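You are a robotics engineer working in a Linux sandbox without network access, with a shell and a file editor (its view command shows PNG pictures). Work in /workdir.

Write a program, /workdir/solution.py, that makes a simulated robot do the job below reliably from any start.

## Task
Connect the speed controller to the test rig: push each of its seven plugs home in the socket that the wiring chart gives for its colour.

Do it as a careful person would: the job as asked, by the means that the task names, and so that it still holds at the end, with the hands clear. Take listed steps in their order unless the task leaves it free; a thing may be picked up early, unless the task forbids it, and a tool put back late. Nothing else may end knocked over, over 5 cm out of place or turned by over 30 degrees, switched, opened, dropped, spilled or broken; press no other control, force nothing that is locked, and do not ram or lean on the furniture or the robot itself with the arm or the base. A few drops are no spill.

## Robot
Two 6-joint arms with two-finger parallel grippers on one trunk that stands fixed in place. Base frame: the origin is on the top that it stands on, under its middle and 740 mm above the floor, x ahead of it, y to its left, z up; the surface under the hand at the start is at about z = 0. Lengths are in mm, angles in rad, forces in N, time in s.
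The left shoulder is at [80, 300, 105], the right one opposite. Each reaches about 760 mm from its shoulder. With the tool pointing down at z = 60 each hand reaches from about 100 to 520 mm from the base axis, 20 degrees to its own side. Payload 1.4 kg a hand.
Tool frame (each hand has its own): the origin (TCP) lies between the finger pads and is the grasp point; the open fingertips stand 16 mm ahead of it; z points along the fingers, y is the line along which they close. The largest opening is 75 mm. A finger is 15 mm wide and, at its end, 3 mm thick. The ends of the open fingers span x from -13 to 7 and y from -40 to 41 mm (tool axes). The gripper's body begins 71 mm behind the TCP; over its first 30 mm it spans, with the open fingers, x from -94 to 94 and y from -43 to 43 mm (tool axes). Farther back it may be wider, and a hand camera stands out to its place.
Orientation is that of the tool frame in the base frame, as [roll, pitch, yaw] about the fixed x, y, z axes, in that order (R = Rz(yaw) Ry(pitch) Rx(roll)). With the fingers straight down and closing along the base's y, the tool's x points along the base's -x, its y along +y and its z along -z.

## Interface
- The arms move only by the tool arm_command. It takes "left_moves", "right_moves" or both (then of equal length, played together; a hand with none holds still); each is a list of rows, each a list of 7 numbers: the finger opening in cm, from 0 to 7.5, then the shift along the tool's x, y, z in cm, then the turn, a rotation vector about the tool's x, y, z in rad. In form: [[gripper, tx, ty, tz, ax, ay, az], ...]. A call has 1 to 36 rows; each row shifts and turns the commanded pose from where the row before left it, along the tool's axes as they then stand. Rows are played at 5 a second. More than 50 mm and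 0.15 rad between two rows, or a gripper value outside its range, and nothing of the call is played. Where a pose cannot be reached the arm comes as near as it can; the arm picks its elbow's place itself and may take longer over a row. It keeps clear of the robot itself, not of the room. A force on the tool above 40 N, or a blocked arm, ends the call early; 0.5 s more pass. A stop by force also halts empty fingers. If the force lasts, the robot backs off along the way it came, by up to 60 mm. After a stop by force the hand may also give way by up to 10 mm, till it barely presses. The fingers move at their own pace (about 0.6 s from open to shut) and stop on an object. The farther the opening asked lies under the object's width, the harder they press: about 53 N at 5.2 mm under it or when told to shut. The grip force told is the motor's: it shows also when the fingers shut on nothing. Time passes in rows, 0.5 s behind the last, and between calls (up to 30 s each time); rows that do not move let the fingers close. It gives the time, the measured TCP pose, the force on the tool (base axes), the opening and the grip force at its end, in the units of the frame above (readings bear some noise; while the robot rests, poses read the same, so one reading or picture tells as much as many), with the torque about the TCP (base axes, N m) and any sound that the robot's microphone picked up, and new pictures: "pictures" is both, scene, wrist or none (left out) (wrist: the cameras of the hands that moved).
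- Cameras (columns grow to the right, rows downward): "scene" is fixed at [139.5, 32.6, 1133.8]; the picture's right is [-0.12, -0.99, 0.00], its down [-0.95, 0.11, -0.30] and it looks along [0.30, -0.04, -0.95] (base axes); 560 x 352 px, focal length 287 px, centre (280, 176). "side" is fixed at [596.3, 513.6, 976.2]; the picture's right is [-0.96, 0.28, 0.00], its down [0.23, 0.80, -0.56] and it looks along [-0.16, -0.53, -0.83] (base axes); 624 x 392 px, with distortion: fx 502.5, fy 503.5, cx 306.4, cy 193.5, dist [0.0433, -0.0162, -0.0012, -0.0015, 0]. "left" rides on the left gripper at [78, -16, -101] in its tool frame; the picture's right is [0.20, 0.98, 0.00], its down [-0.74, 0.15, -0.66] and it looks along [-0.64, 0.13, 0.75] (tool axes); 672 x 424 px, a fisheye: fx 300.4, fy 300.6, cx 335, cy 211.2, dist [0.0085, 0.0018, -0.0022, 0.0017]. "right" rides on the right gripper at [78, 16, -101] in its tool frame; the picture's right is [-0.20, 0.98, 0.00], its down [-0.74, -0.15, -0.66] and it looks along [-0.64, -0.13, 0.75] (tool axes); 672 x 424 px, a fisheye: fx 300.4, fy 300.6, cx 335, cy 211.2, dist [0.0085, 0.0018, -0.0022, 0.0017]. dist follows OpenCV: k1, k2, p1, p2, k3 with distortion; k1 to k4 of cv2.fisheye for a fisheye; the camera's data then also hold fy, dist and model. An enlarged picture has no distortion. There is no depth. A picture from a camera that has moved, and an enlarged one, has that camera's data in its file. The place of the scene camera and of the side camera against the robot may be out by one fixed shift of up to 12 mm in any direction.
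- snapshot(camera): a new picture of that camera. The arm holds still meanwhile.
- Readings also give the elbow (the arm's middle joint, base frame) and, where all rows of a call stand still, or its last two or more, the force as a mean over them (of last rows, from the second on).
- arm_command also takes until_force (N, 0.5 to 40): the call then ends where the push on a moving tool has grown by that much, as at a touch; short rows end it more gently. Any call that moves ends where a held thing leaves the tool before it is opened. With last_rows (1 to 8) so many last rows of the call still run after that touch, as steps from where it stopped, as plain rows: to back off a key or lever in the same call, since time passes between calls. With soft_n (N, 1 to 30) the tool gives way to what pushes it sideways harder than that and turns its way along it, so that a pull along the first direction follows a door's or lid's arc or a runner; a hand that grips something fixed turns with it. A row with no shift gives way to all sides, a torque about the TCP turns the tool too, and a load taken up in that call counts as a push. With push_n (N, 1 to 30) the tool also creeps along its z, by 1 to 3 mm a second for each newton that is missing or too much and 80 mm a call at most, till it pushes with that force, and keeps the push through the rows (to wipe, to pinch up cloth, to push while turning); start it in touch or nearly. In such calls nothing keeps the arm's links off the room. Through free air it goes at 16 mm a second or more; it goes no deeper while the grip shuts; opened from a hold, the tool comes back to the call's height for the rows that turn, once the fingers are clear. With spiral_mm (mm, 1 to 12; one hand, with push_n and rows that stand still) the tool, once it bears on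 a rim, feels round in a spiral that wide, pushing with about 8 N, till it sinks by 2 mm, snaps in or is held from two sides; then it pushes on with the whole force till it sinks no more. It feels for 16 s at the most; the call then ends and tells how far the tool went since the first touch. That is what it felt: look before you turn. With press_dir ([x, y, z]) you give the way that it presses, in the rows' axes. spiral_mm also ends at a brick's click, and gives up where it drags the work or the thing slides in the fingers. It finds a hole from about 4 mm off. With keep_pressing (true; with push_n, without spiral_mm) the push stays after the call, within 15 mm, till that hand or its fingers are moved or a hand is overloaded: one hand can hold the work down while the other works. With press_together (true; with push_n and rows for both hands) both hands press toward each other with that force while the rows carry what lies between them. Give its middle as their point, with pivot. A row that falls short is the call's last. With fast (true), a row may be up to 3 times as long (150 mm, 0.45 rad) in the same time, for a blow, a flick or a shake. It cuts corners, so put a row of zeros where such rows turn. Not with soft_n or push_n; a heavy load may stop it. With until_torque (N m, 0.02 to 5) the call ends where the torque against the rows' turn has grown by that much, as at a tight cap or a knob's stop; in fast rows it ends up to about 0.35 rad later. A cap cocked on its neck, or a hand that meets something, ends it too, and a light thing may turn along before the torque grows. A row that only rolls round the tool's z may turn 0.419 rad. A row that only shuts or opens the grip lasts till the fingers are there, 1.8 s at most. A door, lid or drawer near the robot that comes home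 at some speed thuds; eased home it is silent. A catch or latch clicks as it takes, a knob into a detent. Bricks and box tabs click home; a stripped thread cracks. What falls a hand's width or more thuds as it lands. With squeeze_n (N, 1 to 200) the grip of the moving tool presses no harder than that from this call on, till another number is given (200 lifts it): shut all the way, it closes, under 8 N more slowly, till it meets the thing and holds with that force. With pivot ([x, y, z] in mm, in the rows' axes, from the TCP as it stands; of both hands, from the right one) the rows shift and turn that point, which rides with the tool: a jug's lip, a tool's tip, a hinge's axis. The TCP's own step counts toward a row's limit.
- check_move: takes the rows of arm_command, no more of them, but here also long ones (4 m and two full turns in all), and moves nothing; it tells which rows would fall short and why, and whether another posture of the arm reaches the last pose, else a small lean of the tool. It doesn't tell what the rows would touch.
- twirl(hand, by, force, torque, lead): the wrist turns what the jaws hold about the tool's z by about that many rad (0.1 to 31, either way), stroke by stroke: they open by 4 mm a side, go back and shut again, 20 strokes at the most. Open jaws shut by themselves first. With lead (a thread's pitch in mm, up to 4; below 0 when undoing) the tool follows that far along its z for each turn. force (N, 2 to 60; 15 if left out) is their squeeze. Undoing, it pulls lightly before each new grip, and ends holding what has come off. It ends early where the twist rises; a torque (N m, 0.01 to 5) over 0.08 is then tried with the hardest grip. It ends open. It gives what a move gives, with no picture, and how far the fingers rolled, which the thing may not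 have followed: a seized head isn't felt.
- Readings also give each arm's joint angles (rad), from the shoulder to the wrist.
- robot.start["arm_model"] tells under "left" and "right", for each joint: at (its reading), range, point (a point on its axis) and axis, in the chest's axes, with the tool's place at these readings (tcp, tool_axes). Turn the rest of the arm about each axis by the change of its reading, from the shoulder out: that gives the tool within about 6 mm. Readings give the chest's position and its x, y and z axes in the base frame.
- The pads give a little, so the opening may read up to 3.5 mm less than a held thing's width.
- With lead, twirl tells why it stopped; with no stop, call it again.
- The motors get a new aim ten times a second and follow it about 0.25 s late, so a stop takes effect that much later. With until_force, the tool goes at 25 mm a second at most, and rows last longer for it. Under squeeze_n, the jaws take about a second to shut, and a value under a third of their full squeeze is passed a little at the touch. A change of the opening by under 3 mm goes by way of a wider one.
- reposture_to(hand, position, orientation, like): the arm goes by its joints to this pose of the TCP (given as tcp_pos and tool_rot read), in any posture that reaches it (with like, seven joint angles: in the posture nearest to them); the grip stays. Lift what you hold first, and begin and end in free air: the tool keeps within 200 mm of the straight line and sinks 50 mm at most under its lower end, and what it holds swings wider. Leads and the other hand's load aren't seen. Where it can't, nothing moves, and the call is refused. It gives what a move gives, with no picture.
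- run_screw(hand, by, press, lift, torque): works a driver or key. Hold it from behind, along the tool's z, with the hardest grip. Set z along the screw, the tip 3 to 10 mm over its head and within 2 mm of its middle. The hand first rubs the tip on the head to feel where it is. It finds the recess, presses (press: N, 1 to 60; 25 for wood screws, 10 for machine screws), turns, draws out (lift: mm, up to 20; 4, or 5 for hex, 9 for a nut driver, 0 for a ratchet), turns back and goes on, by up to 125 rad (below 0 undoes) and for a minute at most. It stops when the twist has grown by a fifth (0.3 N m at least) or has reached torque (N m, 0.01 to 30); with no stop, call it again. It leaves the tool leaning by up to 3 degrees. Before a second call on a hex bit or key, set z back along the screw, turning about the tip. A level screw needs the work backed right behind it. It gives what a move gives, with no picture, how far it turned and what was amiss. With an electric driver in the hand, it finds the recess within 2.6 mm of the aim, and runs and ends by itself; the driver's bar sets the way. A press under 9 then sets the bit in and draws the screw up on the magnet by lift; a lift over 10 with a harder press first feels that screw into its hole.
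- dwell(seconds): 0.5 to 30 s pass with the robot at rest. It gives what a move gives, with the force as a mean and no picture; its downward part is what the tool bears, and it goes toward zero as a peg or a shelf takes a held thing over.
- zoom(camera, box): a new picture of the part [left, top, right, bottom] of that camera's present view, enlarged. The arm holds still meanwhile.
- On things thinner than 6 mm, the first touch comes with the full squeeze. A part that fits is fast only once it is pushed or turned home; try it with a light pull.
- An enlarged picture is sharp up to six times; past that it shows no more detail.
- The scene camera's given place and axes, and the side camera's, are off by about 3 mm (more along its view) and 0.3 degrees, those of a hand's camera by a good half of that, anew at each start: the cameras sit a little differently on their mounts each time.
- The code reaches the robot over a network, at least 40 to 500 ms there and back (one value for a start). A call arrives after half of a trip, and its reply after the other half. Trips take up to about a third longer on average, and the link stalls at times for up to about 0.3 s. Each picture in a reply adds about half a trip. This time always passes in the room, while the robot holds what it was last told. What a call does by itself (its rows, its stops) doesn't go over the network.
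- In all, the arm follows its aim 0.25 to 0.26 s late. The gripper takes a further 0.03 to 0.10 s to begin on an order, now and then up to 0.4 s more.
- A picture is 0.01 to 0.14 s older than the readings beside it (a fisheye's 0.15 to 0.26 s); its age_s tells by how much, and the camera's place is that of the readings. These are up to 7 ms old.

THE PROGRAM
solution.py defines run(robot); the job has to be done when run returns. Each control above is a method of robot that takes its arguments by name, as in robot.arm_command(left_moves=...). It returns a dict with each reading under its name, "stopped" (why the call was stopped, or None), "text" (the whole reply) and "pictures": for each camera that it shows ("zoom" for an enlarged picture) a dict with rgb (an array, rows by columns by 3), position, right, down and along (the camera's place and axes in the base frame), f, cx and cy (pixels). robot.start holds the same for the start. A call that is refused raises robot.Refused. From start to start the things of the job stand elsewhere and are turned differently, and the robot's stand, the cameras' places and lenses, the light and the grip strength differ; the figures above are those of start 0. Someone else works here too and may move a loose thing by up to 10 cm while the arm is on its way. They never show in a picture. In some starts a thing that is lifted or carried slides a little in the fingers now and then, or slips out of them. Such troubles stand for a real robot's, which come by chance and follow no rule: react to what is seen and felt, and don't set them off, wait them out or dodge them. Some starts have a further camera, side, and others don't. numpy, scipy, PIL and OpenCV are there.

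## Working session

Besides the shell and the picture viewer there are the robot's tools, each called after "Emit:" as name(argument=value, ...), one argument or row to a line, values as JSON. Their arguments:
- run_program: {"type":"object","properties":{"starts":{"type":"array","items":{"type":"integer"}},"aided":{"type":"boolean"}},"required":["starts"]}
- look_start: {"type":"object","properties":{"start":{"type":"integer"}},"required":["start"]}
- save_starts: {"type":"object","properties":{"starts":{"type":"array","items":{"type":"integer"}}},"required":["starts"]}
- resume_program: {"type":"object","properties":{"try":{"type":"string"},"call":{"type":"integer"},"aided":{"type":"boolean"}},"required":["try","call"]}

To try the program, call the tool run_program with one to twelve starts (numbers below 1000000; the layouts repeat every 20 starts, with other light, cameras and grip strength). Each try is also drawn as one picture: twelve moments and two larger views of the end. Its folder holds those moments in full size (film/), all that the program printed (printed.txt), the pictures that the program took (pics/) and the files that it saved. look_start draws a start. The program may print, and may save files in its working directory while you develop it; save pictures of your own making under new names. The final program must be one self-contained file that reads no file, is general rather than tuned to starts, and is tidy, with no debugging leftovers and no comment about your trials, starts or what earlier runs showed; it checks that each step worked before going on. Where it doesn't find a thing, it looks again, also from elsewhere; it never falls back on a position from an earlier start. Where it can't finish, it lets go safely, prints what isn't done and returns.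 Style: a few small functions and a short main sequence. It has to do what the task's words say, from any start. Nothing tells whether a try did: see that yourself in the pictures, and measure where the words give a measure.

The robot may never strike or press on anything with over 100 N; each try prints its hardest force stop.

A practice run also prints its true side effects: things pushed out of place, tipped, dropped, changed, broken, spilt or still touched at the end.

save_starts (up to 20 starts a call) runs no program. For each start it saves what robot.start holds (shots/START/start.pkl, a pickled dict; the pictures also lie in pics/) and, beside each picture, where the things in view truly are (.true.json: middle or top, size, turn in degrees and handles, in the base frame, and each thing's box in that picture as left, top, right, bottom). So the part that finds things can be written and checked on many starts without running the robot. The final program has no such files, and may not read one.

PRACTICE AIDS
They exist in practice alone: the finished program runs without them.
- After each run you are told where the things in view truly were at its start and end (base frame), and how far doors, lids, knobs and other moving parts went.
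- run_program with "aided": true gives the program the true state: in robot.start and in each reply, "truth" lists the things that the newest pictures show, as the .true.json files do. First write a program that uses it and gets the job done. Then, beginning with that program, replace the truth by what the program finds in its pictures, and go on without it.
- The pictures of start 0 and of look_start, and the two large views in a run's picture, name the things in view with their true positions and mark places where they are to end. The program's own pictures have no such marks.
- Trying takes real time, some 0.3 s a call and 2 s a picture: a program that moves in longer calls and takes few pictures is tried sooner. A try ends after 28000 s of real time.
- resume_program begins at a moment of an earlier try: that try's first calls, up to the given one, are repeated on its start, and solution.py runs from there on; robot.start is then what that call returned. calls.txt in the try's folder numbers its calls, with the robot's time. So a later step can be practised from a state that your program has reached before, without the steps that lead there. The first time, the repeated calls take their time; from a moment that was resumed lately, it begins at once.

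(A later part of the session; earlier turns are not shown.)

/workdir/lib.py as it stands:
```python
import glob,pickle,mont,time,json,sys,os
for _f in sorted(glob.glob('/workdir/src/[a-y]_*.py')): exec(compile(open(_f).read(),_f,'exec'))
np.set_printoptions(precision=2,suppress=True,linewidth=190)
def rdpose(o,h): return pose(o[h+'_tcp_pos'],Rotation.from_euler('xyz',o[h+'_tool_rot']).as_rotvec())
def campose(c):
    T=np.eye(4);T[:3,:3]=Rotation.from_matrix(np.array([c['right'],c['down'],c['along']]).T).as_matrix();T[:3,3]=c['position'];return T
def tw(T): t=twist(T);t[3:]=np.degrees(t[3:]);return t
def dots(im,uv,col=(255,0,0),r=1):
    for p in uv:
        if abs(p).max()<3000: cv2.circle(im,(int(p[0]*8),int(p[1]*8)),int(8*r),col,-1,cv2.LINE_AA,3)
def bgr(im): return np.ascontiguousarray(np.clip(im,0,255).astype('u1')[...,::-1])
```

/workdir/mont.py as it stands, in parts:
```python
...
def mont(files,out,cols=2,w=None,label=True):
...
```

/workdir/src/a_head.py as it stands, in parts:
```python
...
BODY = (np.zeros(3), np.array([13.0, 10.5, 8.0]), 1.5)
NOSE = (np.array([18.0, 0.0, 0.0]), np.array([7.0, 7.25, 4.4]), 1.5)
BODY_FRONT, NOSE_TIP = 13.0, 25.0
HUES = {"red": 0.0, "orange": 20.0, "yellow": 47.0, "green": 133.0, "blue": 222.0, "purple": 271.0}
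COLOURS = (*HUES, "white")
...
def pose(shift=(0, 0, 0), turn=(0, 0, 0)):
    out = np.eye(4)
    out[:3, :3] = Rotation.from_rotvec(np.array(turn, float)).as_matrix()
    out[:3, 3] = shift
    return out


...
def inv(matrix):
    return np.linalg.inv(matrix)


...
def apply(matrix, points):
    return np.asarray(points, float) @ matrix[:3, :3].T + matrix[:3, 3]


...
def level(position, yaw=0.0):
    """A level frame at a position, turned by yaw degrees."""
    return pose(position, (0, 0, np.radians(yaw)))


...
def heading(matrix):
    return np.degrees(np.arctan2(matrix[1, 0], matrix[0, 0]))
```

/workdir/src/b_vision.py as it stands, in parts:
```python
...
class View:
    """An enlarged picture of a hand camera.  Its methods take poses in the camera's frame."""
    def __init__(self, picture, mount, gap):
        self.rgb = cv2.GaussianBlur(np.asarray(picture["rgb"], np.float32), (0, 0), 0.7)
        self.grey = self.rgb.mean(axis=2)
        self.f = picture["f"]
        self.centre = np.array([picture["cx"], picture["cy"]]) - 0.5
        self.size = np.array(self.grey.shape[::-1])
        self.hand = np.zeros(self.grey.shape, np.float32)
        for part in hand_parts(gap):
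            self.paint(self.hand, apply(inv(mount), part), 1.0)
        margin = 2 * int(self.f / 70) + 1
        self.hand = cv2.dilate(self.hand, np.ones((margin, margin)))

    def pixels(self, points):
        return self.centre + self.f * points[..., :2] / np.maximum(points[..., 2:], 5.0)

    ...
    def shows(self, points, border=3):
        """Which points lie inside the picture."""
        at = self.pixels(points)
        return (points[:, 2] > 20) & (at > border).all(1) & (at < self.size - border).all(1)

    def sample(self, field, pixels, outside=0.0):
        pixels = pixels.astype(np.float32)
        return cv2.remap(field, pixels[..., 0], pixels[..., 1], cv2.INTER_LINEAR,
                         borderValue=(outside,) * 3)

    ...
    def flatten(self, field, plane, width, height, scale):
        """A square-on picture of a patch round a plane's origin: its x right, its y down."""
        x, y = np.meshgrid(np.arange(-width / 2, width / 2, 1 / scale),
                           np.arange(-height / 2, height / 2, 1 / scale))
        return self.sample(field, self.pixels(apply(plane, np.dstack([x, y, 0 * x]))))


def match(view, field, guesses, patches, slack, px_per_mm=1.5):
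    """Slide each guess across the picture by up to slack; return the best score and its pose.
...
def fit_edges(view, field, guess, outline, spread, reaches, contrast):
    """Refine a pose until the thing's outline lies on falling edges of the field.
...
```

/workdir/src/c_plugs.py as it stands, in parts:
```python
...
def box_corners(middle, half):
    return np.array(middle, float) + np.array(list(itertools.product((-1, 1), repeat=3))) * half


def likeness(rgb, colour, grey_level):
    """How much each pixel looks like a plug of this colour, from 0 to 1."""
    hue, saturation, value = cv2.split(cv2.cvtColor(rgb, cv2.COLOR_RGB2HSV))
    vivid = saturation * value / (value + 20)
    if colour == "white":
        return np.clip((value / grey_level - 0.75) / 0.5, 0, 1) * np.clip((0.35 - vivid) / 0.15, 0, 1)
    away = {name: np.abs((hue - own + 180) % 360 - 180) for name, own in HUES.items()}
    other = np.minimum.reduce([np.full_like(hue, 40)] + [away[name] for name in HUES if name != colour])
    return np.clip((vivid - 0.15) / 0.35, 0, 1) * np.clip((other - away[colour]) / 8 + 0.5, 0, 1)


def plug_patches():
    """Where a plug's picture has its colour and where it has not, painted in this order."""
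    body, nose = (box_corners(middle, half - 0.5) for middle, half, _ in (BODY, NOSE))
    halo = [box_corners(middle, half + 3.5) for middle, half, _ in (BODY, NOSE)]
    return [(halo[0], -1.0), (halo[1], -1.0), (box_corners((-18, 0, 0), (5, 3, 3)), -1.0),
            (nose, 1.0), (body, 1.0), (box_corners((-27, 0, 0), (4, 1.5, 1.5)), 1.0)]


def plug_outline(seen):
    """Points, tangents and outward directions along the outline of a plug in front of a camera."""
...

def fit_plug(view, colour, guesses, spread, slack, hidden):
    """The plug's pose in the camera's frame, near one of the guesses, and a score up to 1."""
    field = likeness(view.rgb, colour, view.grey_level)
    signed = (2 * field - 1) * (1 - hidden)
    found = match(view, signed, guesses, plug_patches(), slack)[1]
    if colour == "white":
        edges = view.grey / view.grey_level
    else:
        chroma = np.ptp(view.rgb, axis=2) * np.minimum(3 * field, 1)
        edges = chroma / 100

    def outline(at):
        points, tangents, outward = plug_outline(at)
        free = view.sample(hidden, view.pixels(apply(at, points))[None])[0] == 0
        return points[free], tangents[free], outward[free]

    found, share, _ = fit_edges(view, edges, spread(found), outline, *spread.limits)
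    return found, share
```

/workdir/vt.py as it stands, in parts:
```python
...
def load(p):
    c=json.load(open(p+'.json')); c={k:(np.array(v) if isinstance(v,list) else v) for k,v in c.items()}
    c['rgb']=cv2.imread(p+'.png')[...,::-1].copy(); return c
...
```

```bash
cd /workdir && python - <<'EOF'
s=open('src/c_plugs.py').read()
s=s[:s.index('def fit_plug(')]+'''def refine_plug(view, colour, guess, spread, hidden):
    """Fit a plug's outline from a close guess; return its pose and the share that was found."""
    if colour == "white":
        field = view.grey / view.grey_level
    else:
        field = np.ptp(view.rgb, axis=2) / 100 * np.minimum(3 * likeness(view, colour), 1)

    def outline(at):
        points, tangents, outward = plug_outline(at)
        free = view.sample(hidden, view.pixels(apply(at, points))[None])[0] == 0
        return points[free], tangents[free], outward[free]

    return fit_edges(view, field, guess, outline, spread, (3, 2.5, 2, 1.5, 1, 0.7, 0.7), 0.06)[:2]


def plug_on_bench(view, camera, colour):
    """Where a picture shows this plug lying, in the bench frame, or None."""
    field, seen = likeness(view, colour) * (1 - view.hand), inv(camera)
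    signed = (2 * field - 1) * (1 - view.hand)
    corner = np.array([-400.0, -560.0])
    above = view.flatten(field, seen @ pose((corner[0] / 2, 0, 8)), *-corner * (1, 2), 0.5)
    blobs = cv2.blur(above, (9, 9)) - 0.8 * cv2.blur(above, (29, 29))
    best = (PLUG_SCORE, None)
    for _ in range(3):
        _, strength, _, peak = cv2.minMaxLoc(blobs)
        cv2.circle(blobs, peak, 12, 0, -1)
        if strength < 0.2:
            break
        lying = [level((*(corner + 2 * np.array(peak)), height), yaw) @ pose(turn=(roll, 0, 0))
                 for height, roll in ((BODY[1][2], 0), (BODY[1][1], np.pi / 2))
                 for yaw in range(0, 360, 10)]
        for guesses in (lying[:36], lying[36:]):
            plug = camera @ match(view, signed, [seen @ g for g in guesses], plug_patches(), 12)[1]
            sight = plug[:3, 3] - camera[:3, 3]
            plug[:3, 3] += sight * (guesses[0][2, 3] - plug[2, 3]) / sight[2]
            upright = np.abs(plug[2, :3])
            spread = np.r_[4 - 3 * upright, 0.02 + 0.15 * upright]
            found, share = refine_plug(view, colour, seen @ plug, spread, view.hand)
            corners = apply(found, box_corners((6, 0, 0), (19, 10, 8)))
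            score = share * match(view, signed, [found], plug_patches(), 0)[0]
            if DEBUG: print('   ', colour, round(strength,2), plug[:3,3], round(share,2), round(score,2))
            if score > best[0] and view.shows(corners).all():
                best = (score, camera @ found)
    return best[1]
'''
s=s.replace('def likeness(rgb, colour, grey_level):','def likeness(view, colour):').replace('cv2.cvtColor(rgb,','cv2.cvtColor(view.rgb,').replace('value / grey_level','value / view.grey_level')
open('src/c_plugs.py','w').write(s)
s=open('src/a_head.py').read()
s=s.replace('''BODY_FRONT, NOSE_TIP = 13.0, 25.0
''','''RELIEF = (np.array([-17.0, 0.0, 0.0]), np.array([4.0, 3.5, 3.5]), 0.0)
BODY_FRONT, NOSE_TIP = 13.0, 25.0
PLUG_SCORE = 0.3
DEBUG = False
''')
open('src/a_head.py','w').write(s)
s=open('src/b_vision.py').read()
s=s.replace('''        self.hand = cv2.dilate(self.hand, np.ones((margin, margin)))
''','''        self.hand = cv2.dilate(self.hand, np.ones((margin, margin)))
        self.grey_level = np.percentile(self.grey[self.hand == 0], 70)
''')
open('src/b_vision.py','w').write(s)
EOF
cat > t_plug.py <<'EOF'
from lib import *
import lib
OBS=pickle.load(open('obs.pkl','rb'));ims=[];E={}
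for st in (0,2,7,14,19):
    m,L=pickle.load(open(f'runs/006_start{st}/log.pkl','rb'));s0=pickle.load(open(f'shots/{st}/start.pkl','rb'))
    TR={x['name'].split()[0]:x for x in json.load(open(f'shots/{st}/pics/000_scene.true.json'))['things'] if 'plug' in x['name']}
    n={'left':0,'right':0}
    for tag,h,o,q in L:
        if tag in('labels','chart','tips'):continue
        c=o['pictures']['zoom'];mount=inv(rdpose(s0,h))@campose(s0['pictures'][h]);v=View(c,mount,36 if tag=='cal' else 75)
        cam=inv(OBS[st,h][n[h]][2]);n[h]+=1;t=time.time();out=[]
        im=v.rgb.copy().astype('u1')
        for col in COLOURS:
            P=plug_on_bench(v,cam,col)
            if P is None: out.append('%-22s'%(col[:2]+' -'));continue
            e=np.r_[apply(P,(6,0,0))[:2]-TR[col]['centre'][:2]+[490,0],P[2,3],(heading(P)-TR[col]['yaw']+90)%360-180]
            out.append('%s %4.0f%4.0f%4.0f%4.0f%s  '%(col[:2],*e,'S' if abs(P[2,2])<.7 else ' '))
            S=inv(cam)@P;dots(im,v.pixels(apply(S,plug_outline(S)[0])),(255,255,0) if col!='yellow' else (255,0,0),.8)
        print(st,h[0],tag[:3],''.join(out),'%.1fs'%(time.time()-t))
        if st==int(sys.argv[1]):ims.append(bgr(im))
mont.mont(ims,'v/a.png',4,448)
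EOF
python t_plug.py 14
```

```text
0 l sur re    1 -19   8   0   or -                  ye -                  gr    1 -21   8   1   bl    1 -20   8  -0   pu    0 -20   8   0   wh -                   9.3s
0 l ove re    1 -20   8   0   or -                  ye -                  gr -                  bl    1 -20   8   0   pu -                  wh -                   6.6s
0 l cal re    0 -20   8   1   or -                  ye    0 -19   8   3   gr   -1 -21   8   3   bl    0 -20   7   1   pu   -2 -22  10   2S  wh -                   11.1s
0 l cal re    1 -20   8   0   or -                  ye -                  gr -                  bl -                  pu -                  wh -                   5.5s
0 l cal re    1 -19   8   0   or -                  ye -                  gr -                  bl    1 -19   7  -0   pu    1 -21   8   0   wh -                   8.1s
0 l cal re    1 -21   8   1   or -                  ye -                  gr -                  bl -                  pu    1 -23   8   0   wh    2 -20   8  -2    6.5s
0 r sur re   -0 -22  10   1S  or    2 -21   8   0   ye    2 -21   8   0   gr    2 -20   8   1   bl    2 -18   8  -0   pu    1 -20   8   0   wh -                   9.6s
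0 r ove re -                  or    1 -21   8   0   ye    1 -20   8   0   gr    1 -19   8  -0   bl -                  pu    0 -19   8  -0   wh -                   6.6s
0 r cal re    1 -15   8  -1   or -                  ye -                  gr    0 -19   8  -3   bl    0 -14   8  -4   pu    1 -19   8  -1   wh -                   8.1s
0 r cal re -                  or    1 -21   8   1   ye    1 -20   8   1   gr -                  bl -                  pu    1 -19   7  -1   wh -                   7.1s
0 r cal re -                  or -                  ye -                  gr    1 -21   8  -0   bl -                  pu    1 -21   8   1   wh -                   7.3s
0 r cal re -                  or    2 -19   8   1   ye    2 -18   8   0   gr -                  bl -                  pu    1 -18   8  -2   wh -                   6.9s
2 l sur re    1 -70   8   0   or -                  ye   -0 -70   8   1   gr    1 -70   8   1   bl    1 -70   8   0   pu    1 -71   8   1   wh -                   10.7s
2 l ove re    1 -70   8   1   or -                  ye -                  gr    0 -71   8   0   bl    1 -70   8   1   pu -                  wh -                   6.4s
2 l cal re    1 -70   8   0   or  -10 -63   8  99   ye    0 -71   8  -0   gr    0 -71   8   1   bl    1 -71   7   1   pu -                  wh -                   11.0s
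2 l cal re    1 -70   8   0   or -                  ye -                  gr -                  bl    1 -71   7   1   pu -                  wh -                   5.3s
2 l cal re    1 -69   8  -0   or -                  ye -                  gr    1 -70   7   0   bl    1 -69   7   0   pu    1 -71   7   1   wh -                   6.7s
2 l cal re    1 -71   8   1   or -                  ye -                  gr    1 -72   8   1   bl    1 -71   8   1   pu    0 -71   8   2   wh    1 -69   8   0    7.2s
2 r sur re -                  or   -0 -70   8  -0   ye    0 -70   8   0   gr    1 -70   8  -0   bl -                  pu    1 -70   8   1   wh -                   8.3s
2 r ove re -                  or   -0 -70   8  -1   ye   -0 -70   8   0   gr -                  bl -                  pu    1 -70   8  -0   wh -                   5.2s
2 r cal re    1 -68   8  -3   or -                  ye    0 -69   8   1   gr -                  bl    0 -68   8  -6   pu    1 -69   8  -0   wh -                   8.5s
2 r cal re -                  or    0 -70   8  -0   ye    0 -69   8   0   gr -                  bl -                  pu    1 -70   8  -0   wh -                   5.8s
2 r cal re -                  or   -0 -71   8   0   ye   -0 -70   8   1   gr    1 -69   7   0   bl -                  pu    1 -71   8   1   wh -                   7.7s
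2 r cal re -                  or    0 -69   8   1   ye -                  gr -                  bl -                  pu    1 -70   8  -2   wh -                   6.0s
7 l sur re    0 -69   8   0   or -                  ye    0 -70   8  -1   gr   -2 -70  10  -0S  bl    0 -70   8   1   pu    1 -70   8   1   wh -                   8.3s
7 l ove re    0 -69   8   1   or -                  ye -                  gr    0 -71   8  -0   bl    0 -71   8  -0   pu    1 -70   8   1   wh -                   5.7s
7 l cal re    0 -69   8   0   or    0 -70   8   4   ye -                  gr    0 -71   8   1   bl    0 -71   8   1   pu    1 -71   8  -1   wh -                   9.0s
7 l cal re    0 -70   8   0   or -                  ye -                  gr -                  bl -                  pu -                  wh -                   4.3s
7 l cal re    0 -69   8   0   or -                  ye -                  gr    1 -70   7  -0   bl -                  pu    2 -70   8   1   wh -                   7.4s
7 l cal re    1 -70   8   1   or -                  ye -                  gr    0 -71   8   1   bl    1 -71   8   2   pu    1 -71   8   2   wh    1 -69   8  -0    8.2s
7 r sur re -                  or    1 -70   8   0   ye    1 -70   8  -1   gr    1 -70   8  -0   bl -                  pu    1 -69   8   0   wh -                   8.2s
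7 r ove re -                  or    0 -70   8   0   ye    0 -69   8  -0   gr -                  bl -                  pu    1 -69   8  -1   wh -                   5.0s
7 r cal re    2 -54   8 177   or -                  ye    1 -69   8  -0   gr -                  bl   -0 -67   8  -1   pu    1 -69   8  -2   wh -                   8.3s
7 r cal re -                  or    1 -70   8   0   ye    1 -69   8   1   gr -                  bl -                  pu    2 -69   8   1   wh -                   6.3s
7 r cal re -                  or -                  ye    1 -70   8  -1   gr    1 -69   7  -1   bl -                  pu    2 -70   8   1   wh -                   5.3s
7 r cal re -                  or    1 -69   8   1   ye    1 -69   8  -0   gr -                  bl -                  pu    1 -68   8  -2   wh -                   5.0s
14 l sur re    0 -19   8   1   or -                  ye -                  gr    0 -20   8   0   bl    1 -20   8  -1   pu    1 -20   8   2   wh -                   7.7s
14 l ove re   -0 -20   8   1   or -                  ye -                  gr    0 -21   8   0   bl    1 -20   8   0   pu -                  wh -                   6.1s
14 l cal re    0 -20   8   1   or    0 -22   8  -3   ye   -0 -21   8   0   gr    0 -21   8   1   bl    1 -21   8   1   pu    1 -22   8   4   wh -                   8.7s
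14 l cal re    1 -20   8   0   or -                  ye -                  gr -                  bl -                  pu -                  wh -                   3.6s
14 l cal re    0 -19   8   0   or -                  ye -                  gr    1 -20   7  -0   bl    1 -20   7  -0   pu    2 -21   7   1   wh -                   7.0s
14 l cal re    1 -21   8   1   or -                  ye -                  gr -                  bl    2 -22   8   1   pu    1 -22   8   2   wh -                   6.9s
14 r sur re -                  or    0 -95   8   0   ye    0 -95   8  -1   gr    0 -95   8  -1   bl    1 -95   8  -1   pu    1 -95   8   1   wh -                   9.7s
14 r ove re -                  or   -0 -95   8   0   ye   -0 -95   8  -1   gr    0 -94   8  -1   bl -                  pu    1 -94   8   0   wh -                   7.1s
14 r cal re   -0 -93   8  -5   or -                  ye -                  gr    1 -93   8  -3   bl    1 -94   8  -2   pu    1 -94   8  -1   wh -                   8.1s
14 r cal re -                  or    1 -95   8   0   ye    1 -94   8  -1   gr -                  bl -                  pu    2 -94   7   0   wh -                   6.3s
14 r cal re -                  or -                  ye -                  gr    0 -95   7  -0   bl    1 -99   8  -0   pu    1 -95   7   1   wh -                   7.4s
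14 r cal re -                  or   -1 -96   8   1   ye   -1 -95   8   0   gr   -1 -95   8  -4   bl -                  pu    1 -95   8  -1   wh -                   7.1s
19 l sur re    1  30   8  -0   or -                  ye -                  gr    2  29   8   1   bl    1  30   8   0   pu    1  29   8   1   wh -                   7.3s
19 l ove re    1  29   8   1   or -                  ye -                  gr -                  bl    0  29   8   1   pu -                  wh    0  31   8  -0    5.7s
19 l cal re    1  29   8   0   or    0  26   8  -1   ye   -6  34   8  85   gr    1  29   8   2   bl    1  29   8   1   pu -                  wh -                   9.1s
19 l cal re    2  29   8   0   or -                  ye -                  gr -                  bl -                  pu -                  wh -                   4.5s
19 l cal re    1  30   8  -0   or -                  ye -                  gr    1  30   7   0   bl    1  30   8   0   pu    1  30   8   1   wh -                   7.2s
19 l cal re    2  28   8   1   or -                  ye -                  gr -                  bl    1  28   8   1   pu    2  27   8   1   wh    1  30   8  -0    6.7s
19 r sur re    1  30   8  -0   or -                  ye    0  30   8  -0   gr    1  30   8   1   bl    1  31   8  -0   pu    1  30   8   0   wh -                   8.3s
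19 r ove re -                  or    0  29   8   0   ye   -0  30   8   0   gr    1  31   8  -0   bl -                  pu    1  30   8  -1   wh -                   5.5s
19 r cal re    1  32   8  -3   or -                  ye -                  gr -                  bl    1  33   8  -3   pu    1  31   8  -2   wh -                   7.4s
19 r cal re -                  or    0  30   8   0   ye   -1  30   8  -0   gr -                  bl -                  pu    1  30   8   0   wh -                   6.1s
19 r cal re -                  or -                  ye -                  gr    1  30   7   0   bl    1  31   7   0   pu    1  30   8   1   wh -                   8.4s
19 r cal re -                  or    1  30   8  -0   ye    0  31   8   1   gr -                  bl -                  pu    1  30   8  -1   wh -                   9.6s
```

View /workdir/v/a.png

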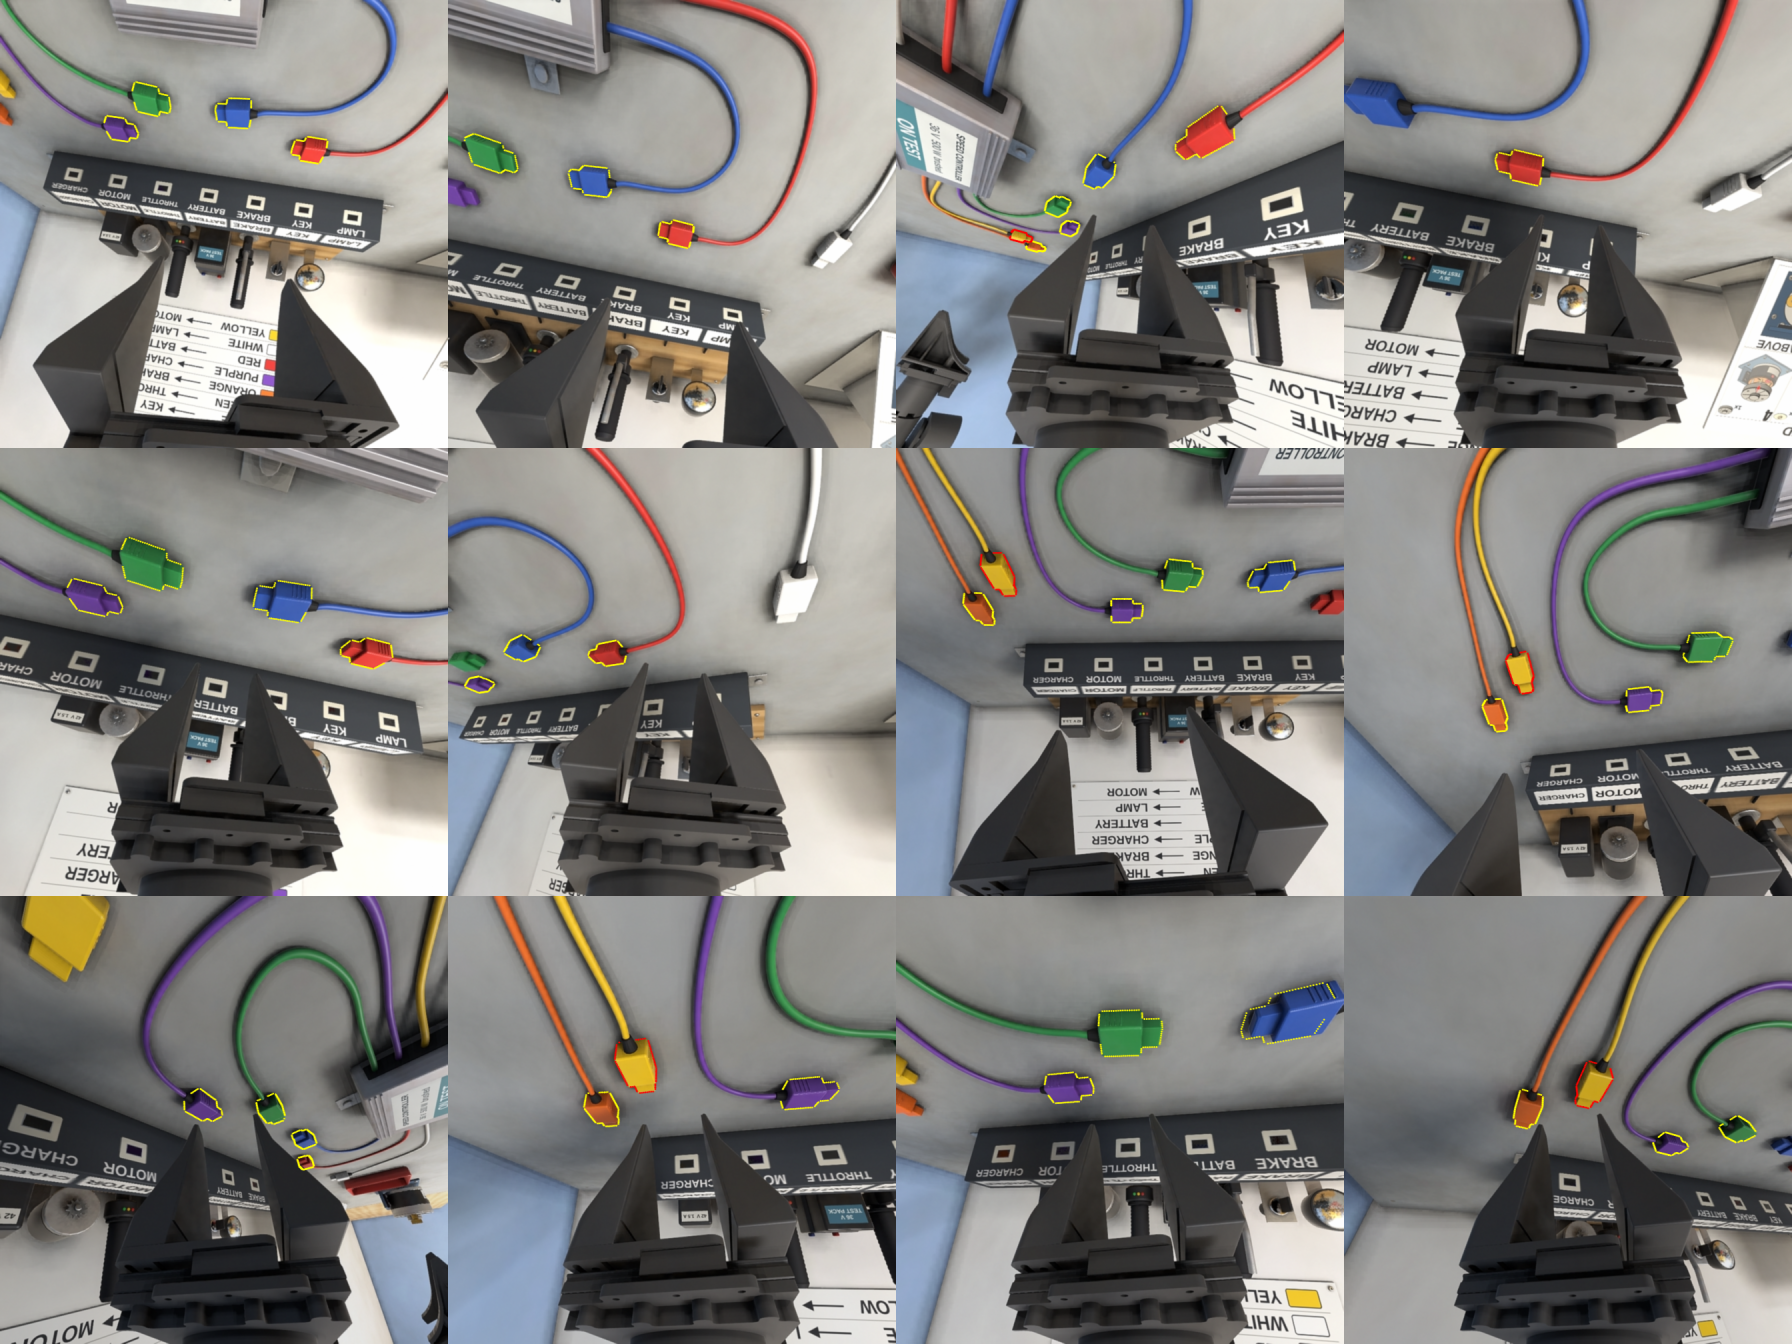

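```bash
cd /workdir && cat > t_white.py <<'EOF'
from lib import *
OBS=pickle.load(open('obs.pkl','rb'));ims=[];Y0={0:20,2:70,7:70,14:20,19:-30}
for st in (0,2,7,14,19):
    m,L=pickle.load(open(f'runs/006_start{st}/log.pkl','rb'));s0=pickle.load(open(f'shots/{st}/start.pkl','rb'))
    TR={x['name'].split()[0]:x for x in json.load(open(f'shots/{st}/pics/000_scene.true.json'))['things'] if 'plug' in x['name']}
    n=0
    for tag,h,o,q in L:
        if tag in('labels','chart','tips') or h=='right':continue
        c=o['pictures']['zoom'];mount=inv(rdpose(s0,h))@campose(s0['pictures'][h]);v=View(c,mount,36 if tag=='cal' else 75)
        S=OBS[st,h][n][2];n+=1
        if n not in(2,4,6):continue
        u=v.pixels(apply(S,np.array(TR['white']['centre'])-[490,Y0[st],0]))
        cr=lambda im:cv2.warpAffine(im,np.array([[2,0,150-2*u[0]],[0,2,150-2*u[1]]]),(300,300),flags=cv2.INTER_CUBIC)
        ims.append(bgr(cr(v.rgb)));g=cr(v.grey)
        print(st,n,round(v.grey_level),g[60:240:12,150].round())
mont.mont(ims,'v/a.png',6)
EOF
python t_white.py
```

```text
0 2 129 [133. 124. 115.  68.  65.  90. 201. 205. 207. 206. 180. 127. 136. 134. 137.]
0 4 131 [126. 119. 108.  48.  65.  71.  95. 196. 196. 198. 198. 126. 129. 129. 130.]
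0 6 145 [101.  85.  66.  33.  36. 152. 208. 205. 205. 205. 204. 193. 120. 116. 111.]
2 2 133 [141. 139. 130. 111.  47.  54.  81. 208. 212. 212. 160. 132. 136. 135. 134.]
2 4 132 [130. 130. 123. 103.  38.  55.  67.  70. 198. 203. 204. 128. 131. 131. 129.]
2 6 134 [ 68.  49.  30.  24.  96. 159. 197. 195. 196. 197. 197. 187. 113. 110. 106.]
7 2 140 [149. 142. 127. 106.  58.  69.  87. 216. 217. 216. 201. 135. 144. 144. 144.]
7 4 143 [154. 145. 130. 110.  43.  61.  59.  96. 217. 219. 212. 146. 146. 142. 148.]
7 6 145 [ 68.  54.  15.  19.  21. 184. 209. 209. 209. 211. 209. 203. 133. 124. 124.]
14 2 180 [195. 188. 170.  86.  69.  95. 130. 255. 255. 255. 211. 189. 197. 199. 200.]
14 4 183 [186. 172. 151.  56.  56.  78.  97. 125. 254. 255. 255. 225. 192. 194. 196.]
14 6 182 [ 53.  58. 165. 205. 255. 254. 254. 254. 255. 254. 254. 252. 250. 251. 177.]
19 2 123 [115. 104.  83.  63.  78. 173. 196. 197. 197. 198. 160. 190. 124. 130. 134.]
19 4 135 [105.  56.  59.  70.  81. 102. 194. 202. 203. 204. 204. 204. 130. 135. 137.]
19 6 120 [ 68.  85.  82. 122. 171. 176. 176. 176. 177. 177. 177. 161. 171. 106. 112.]
```

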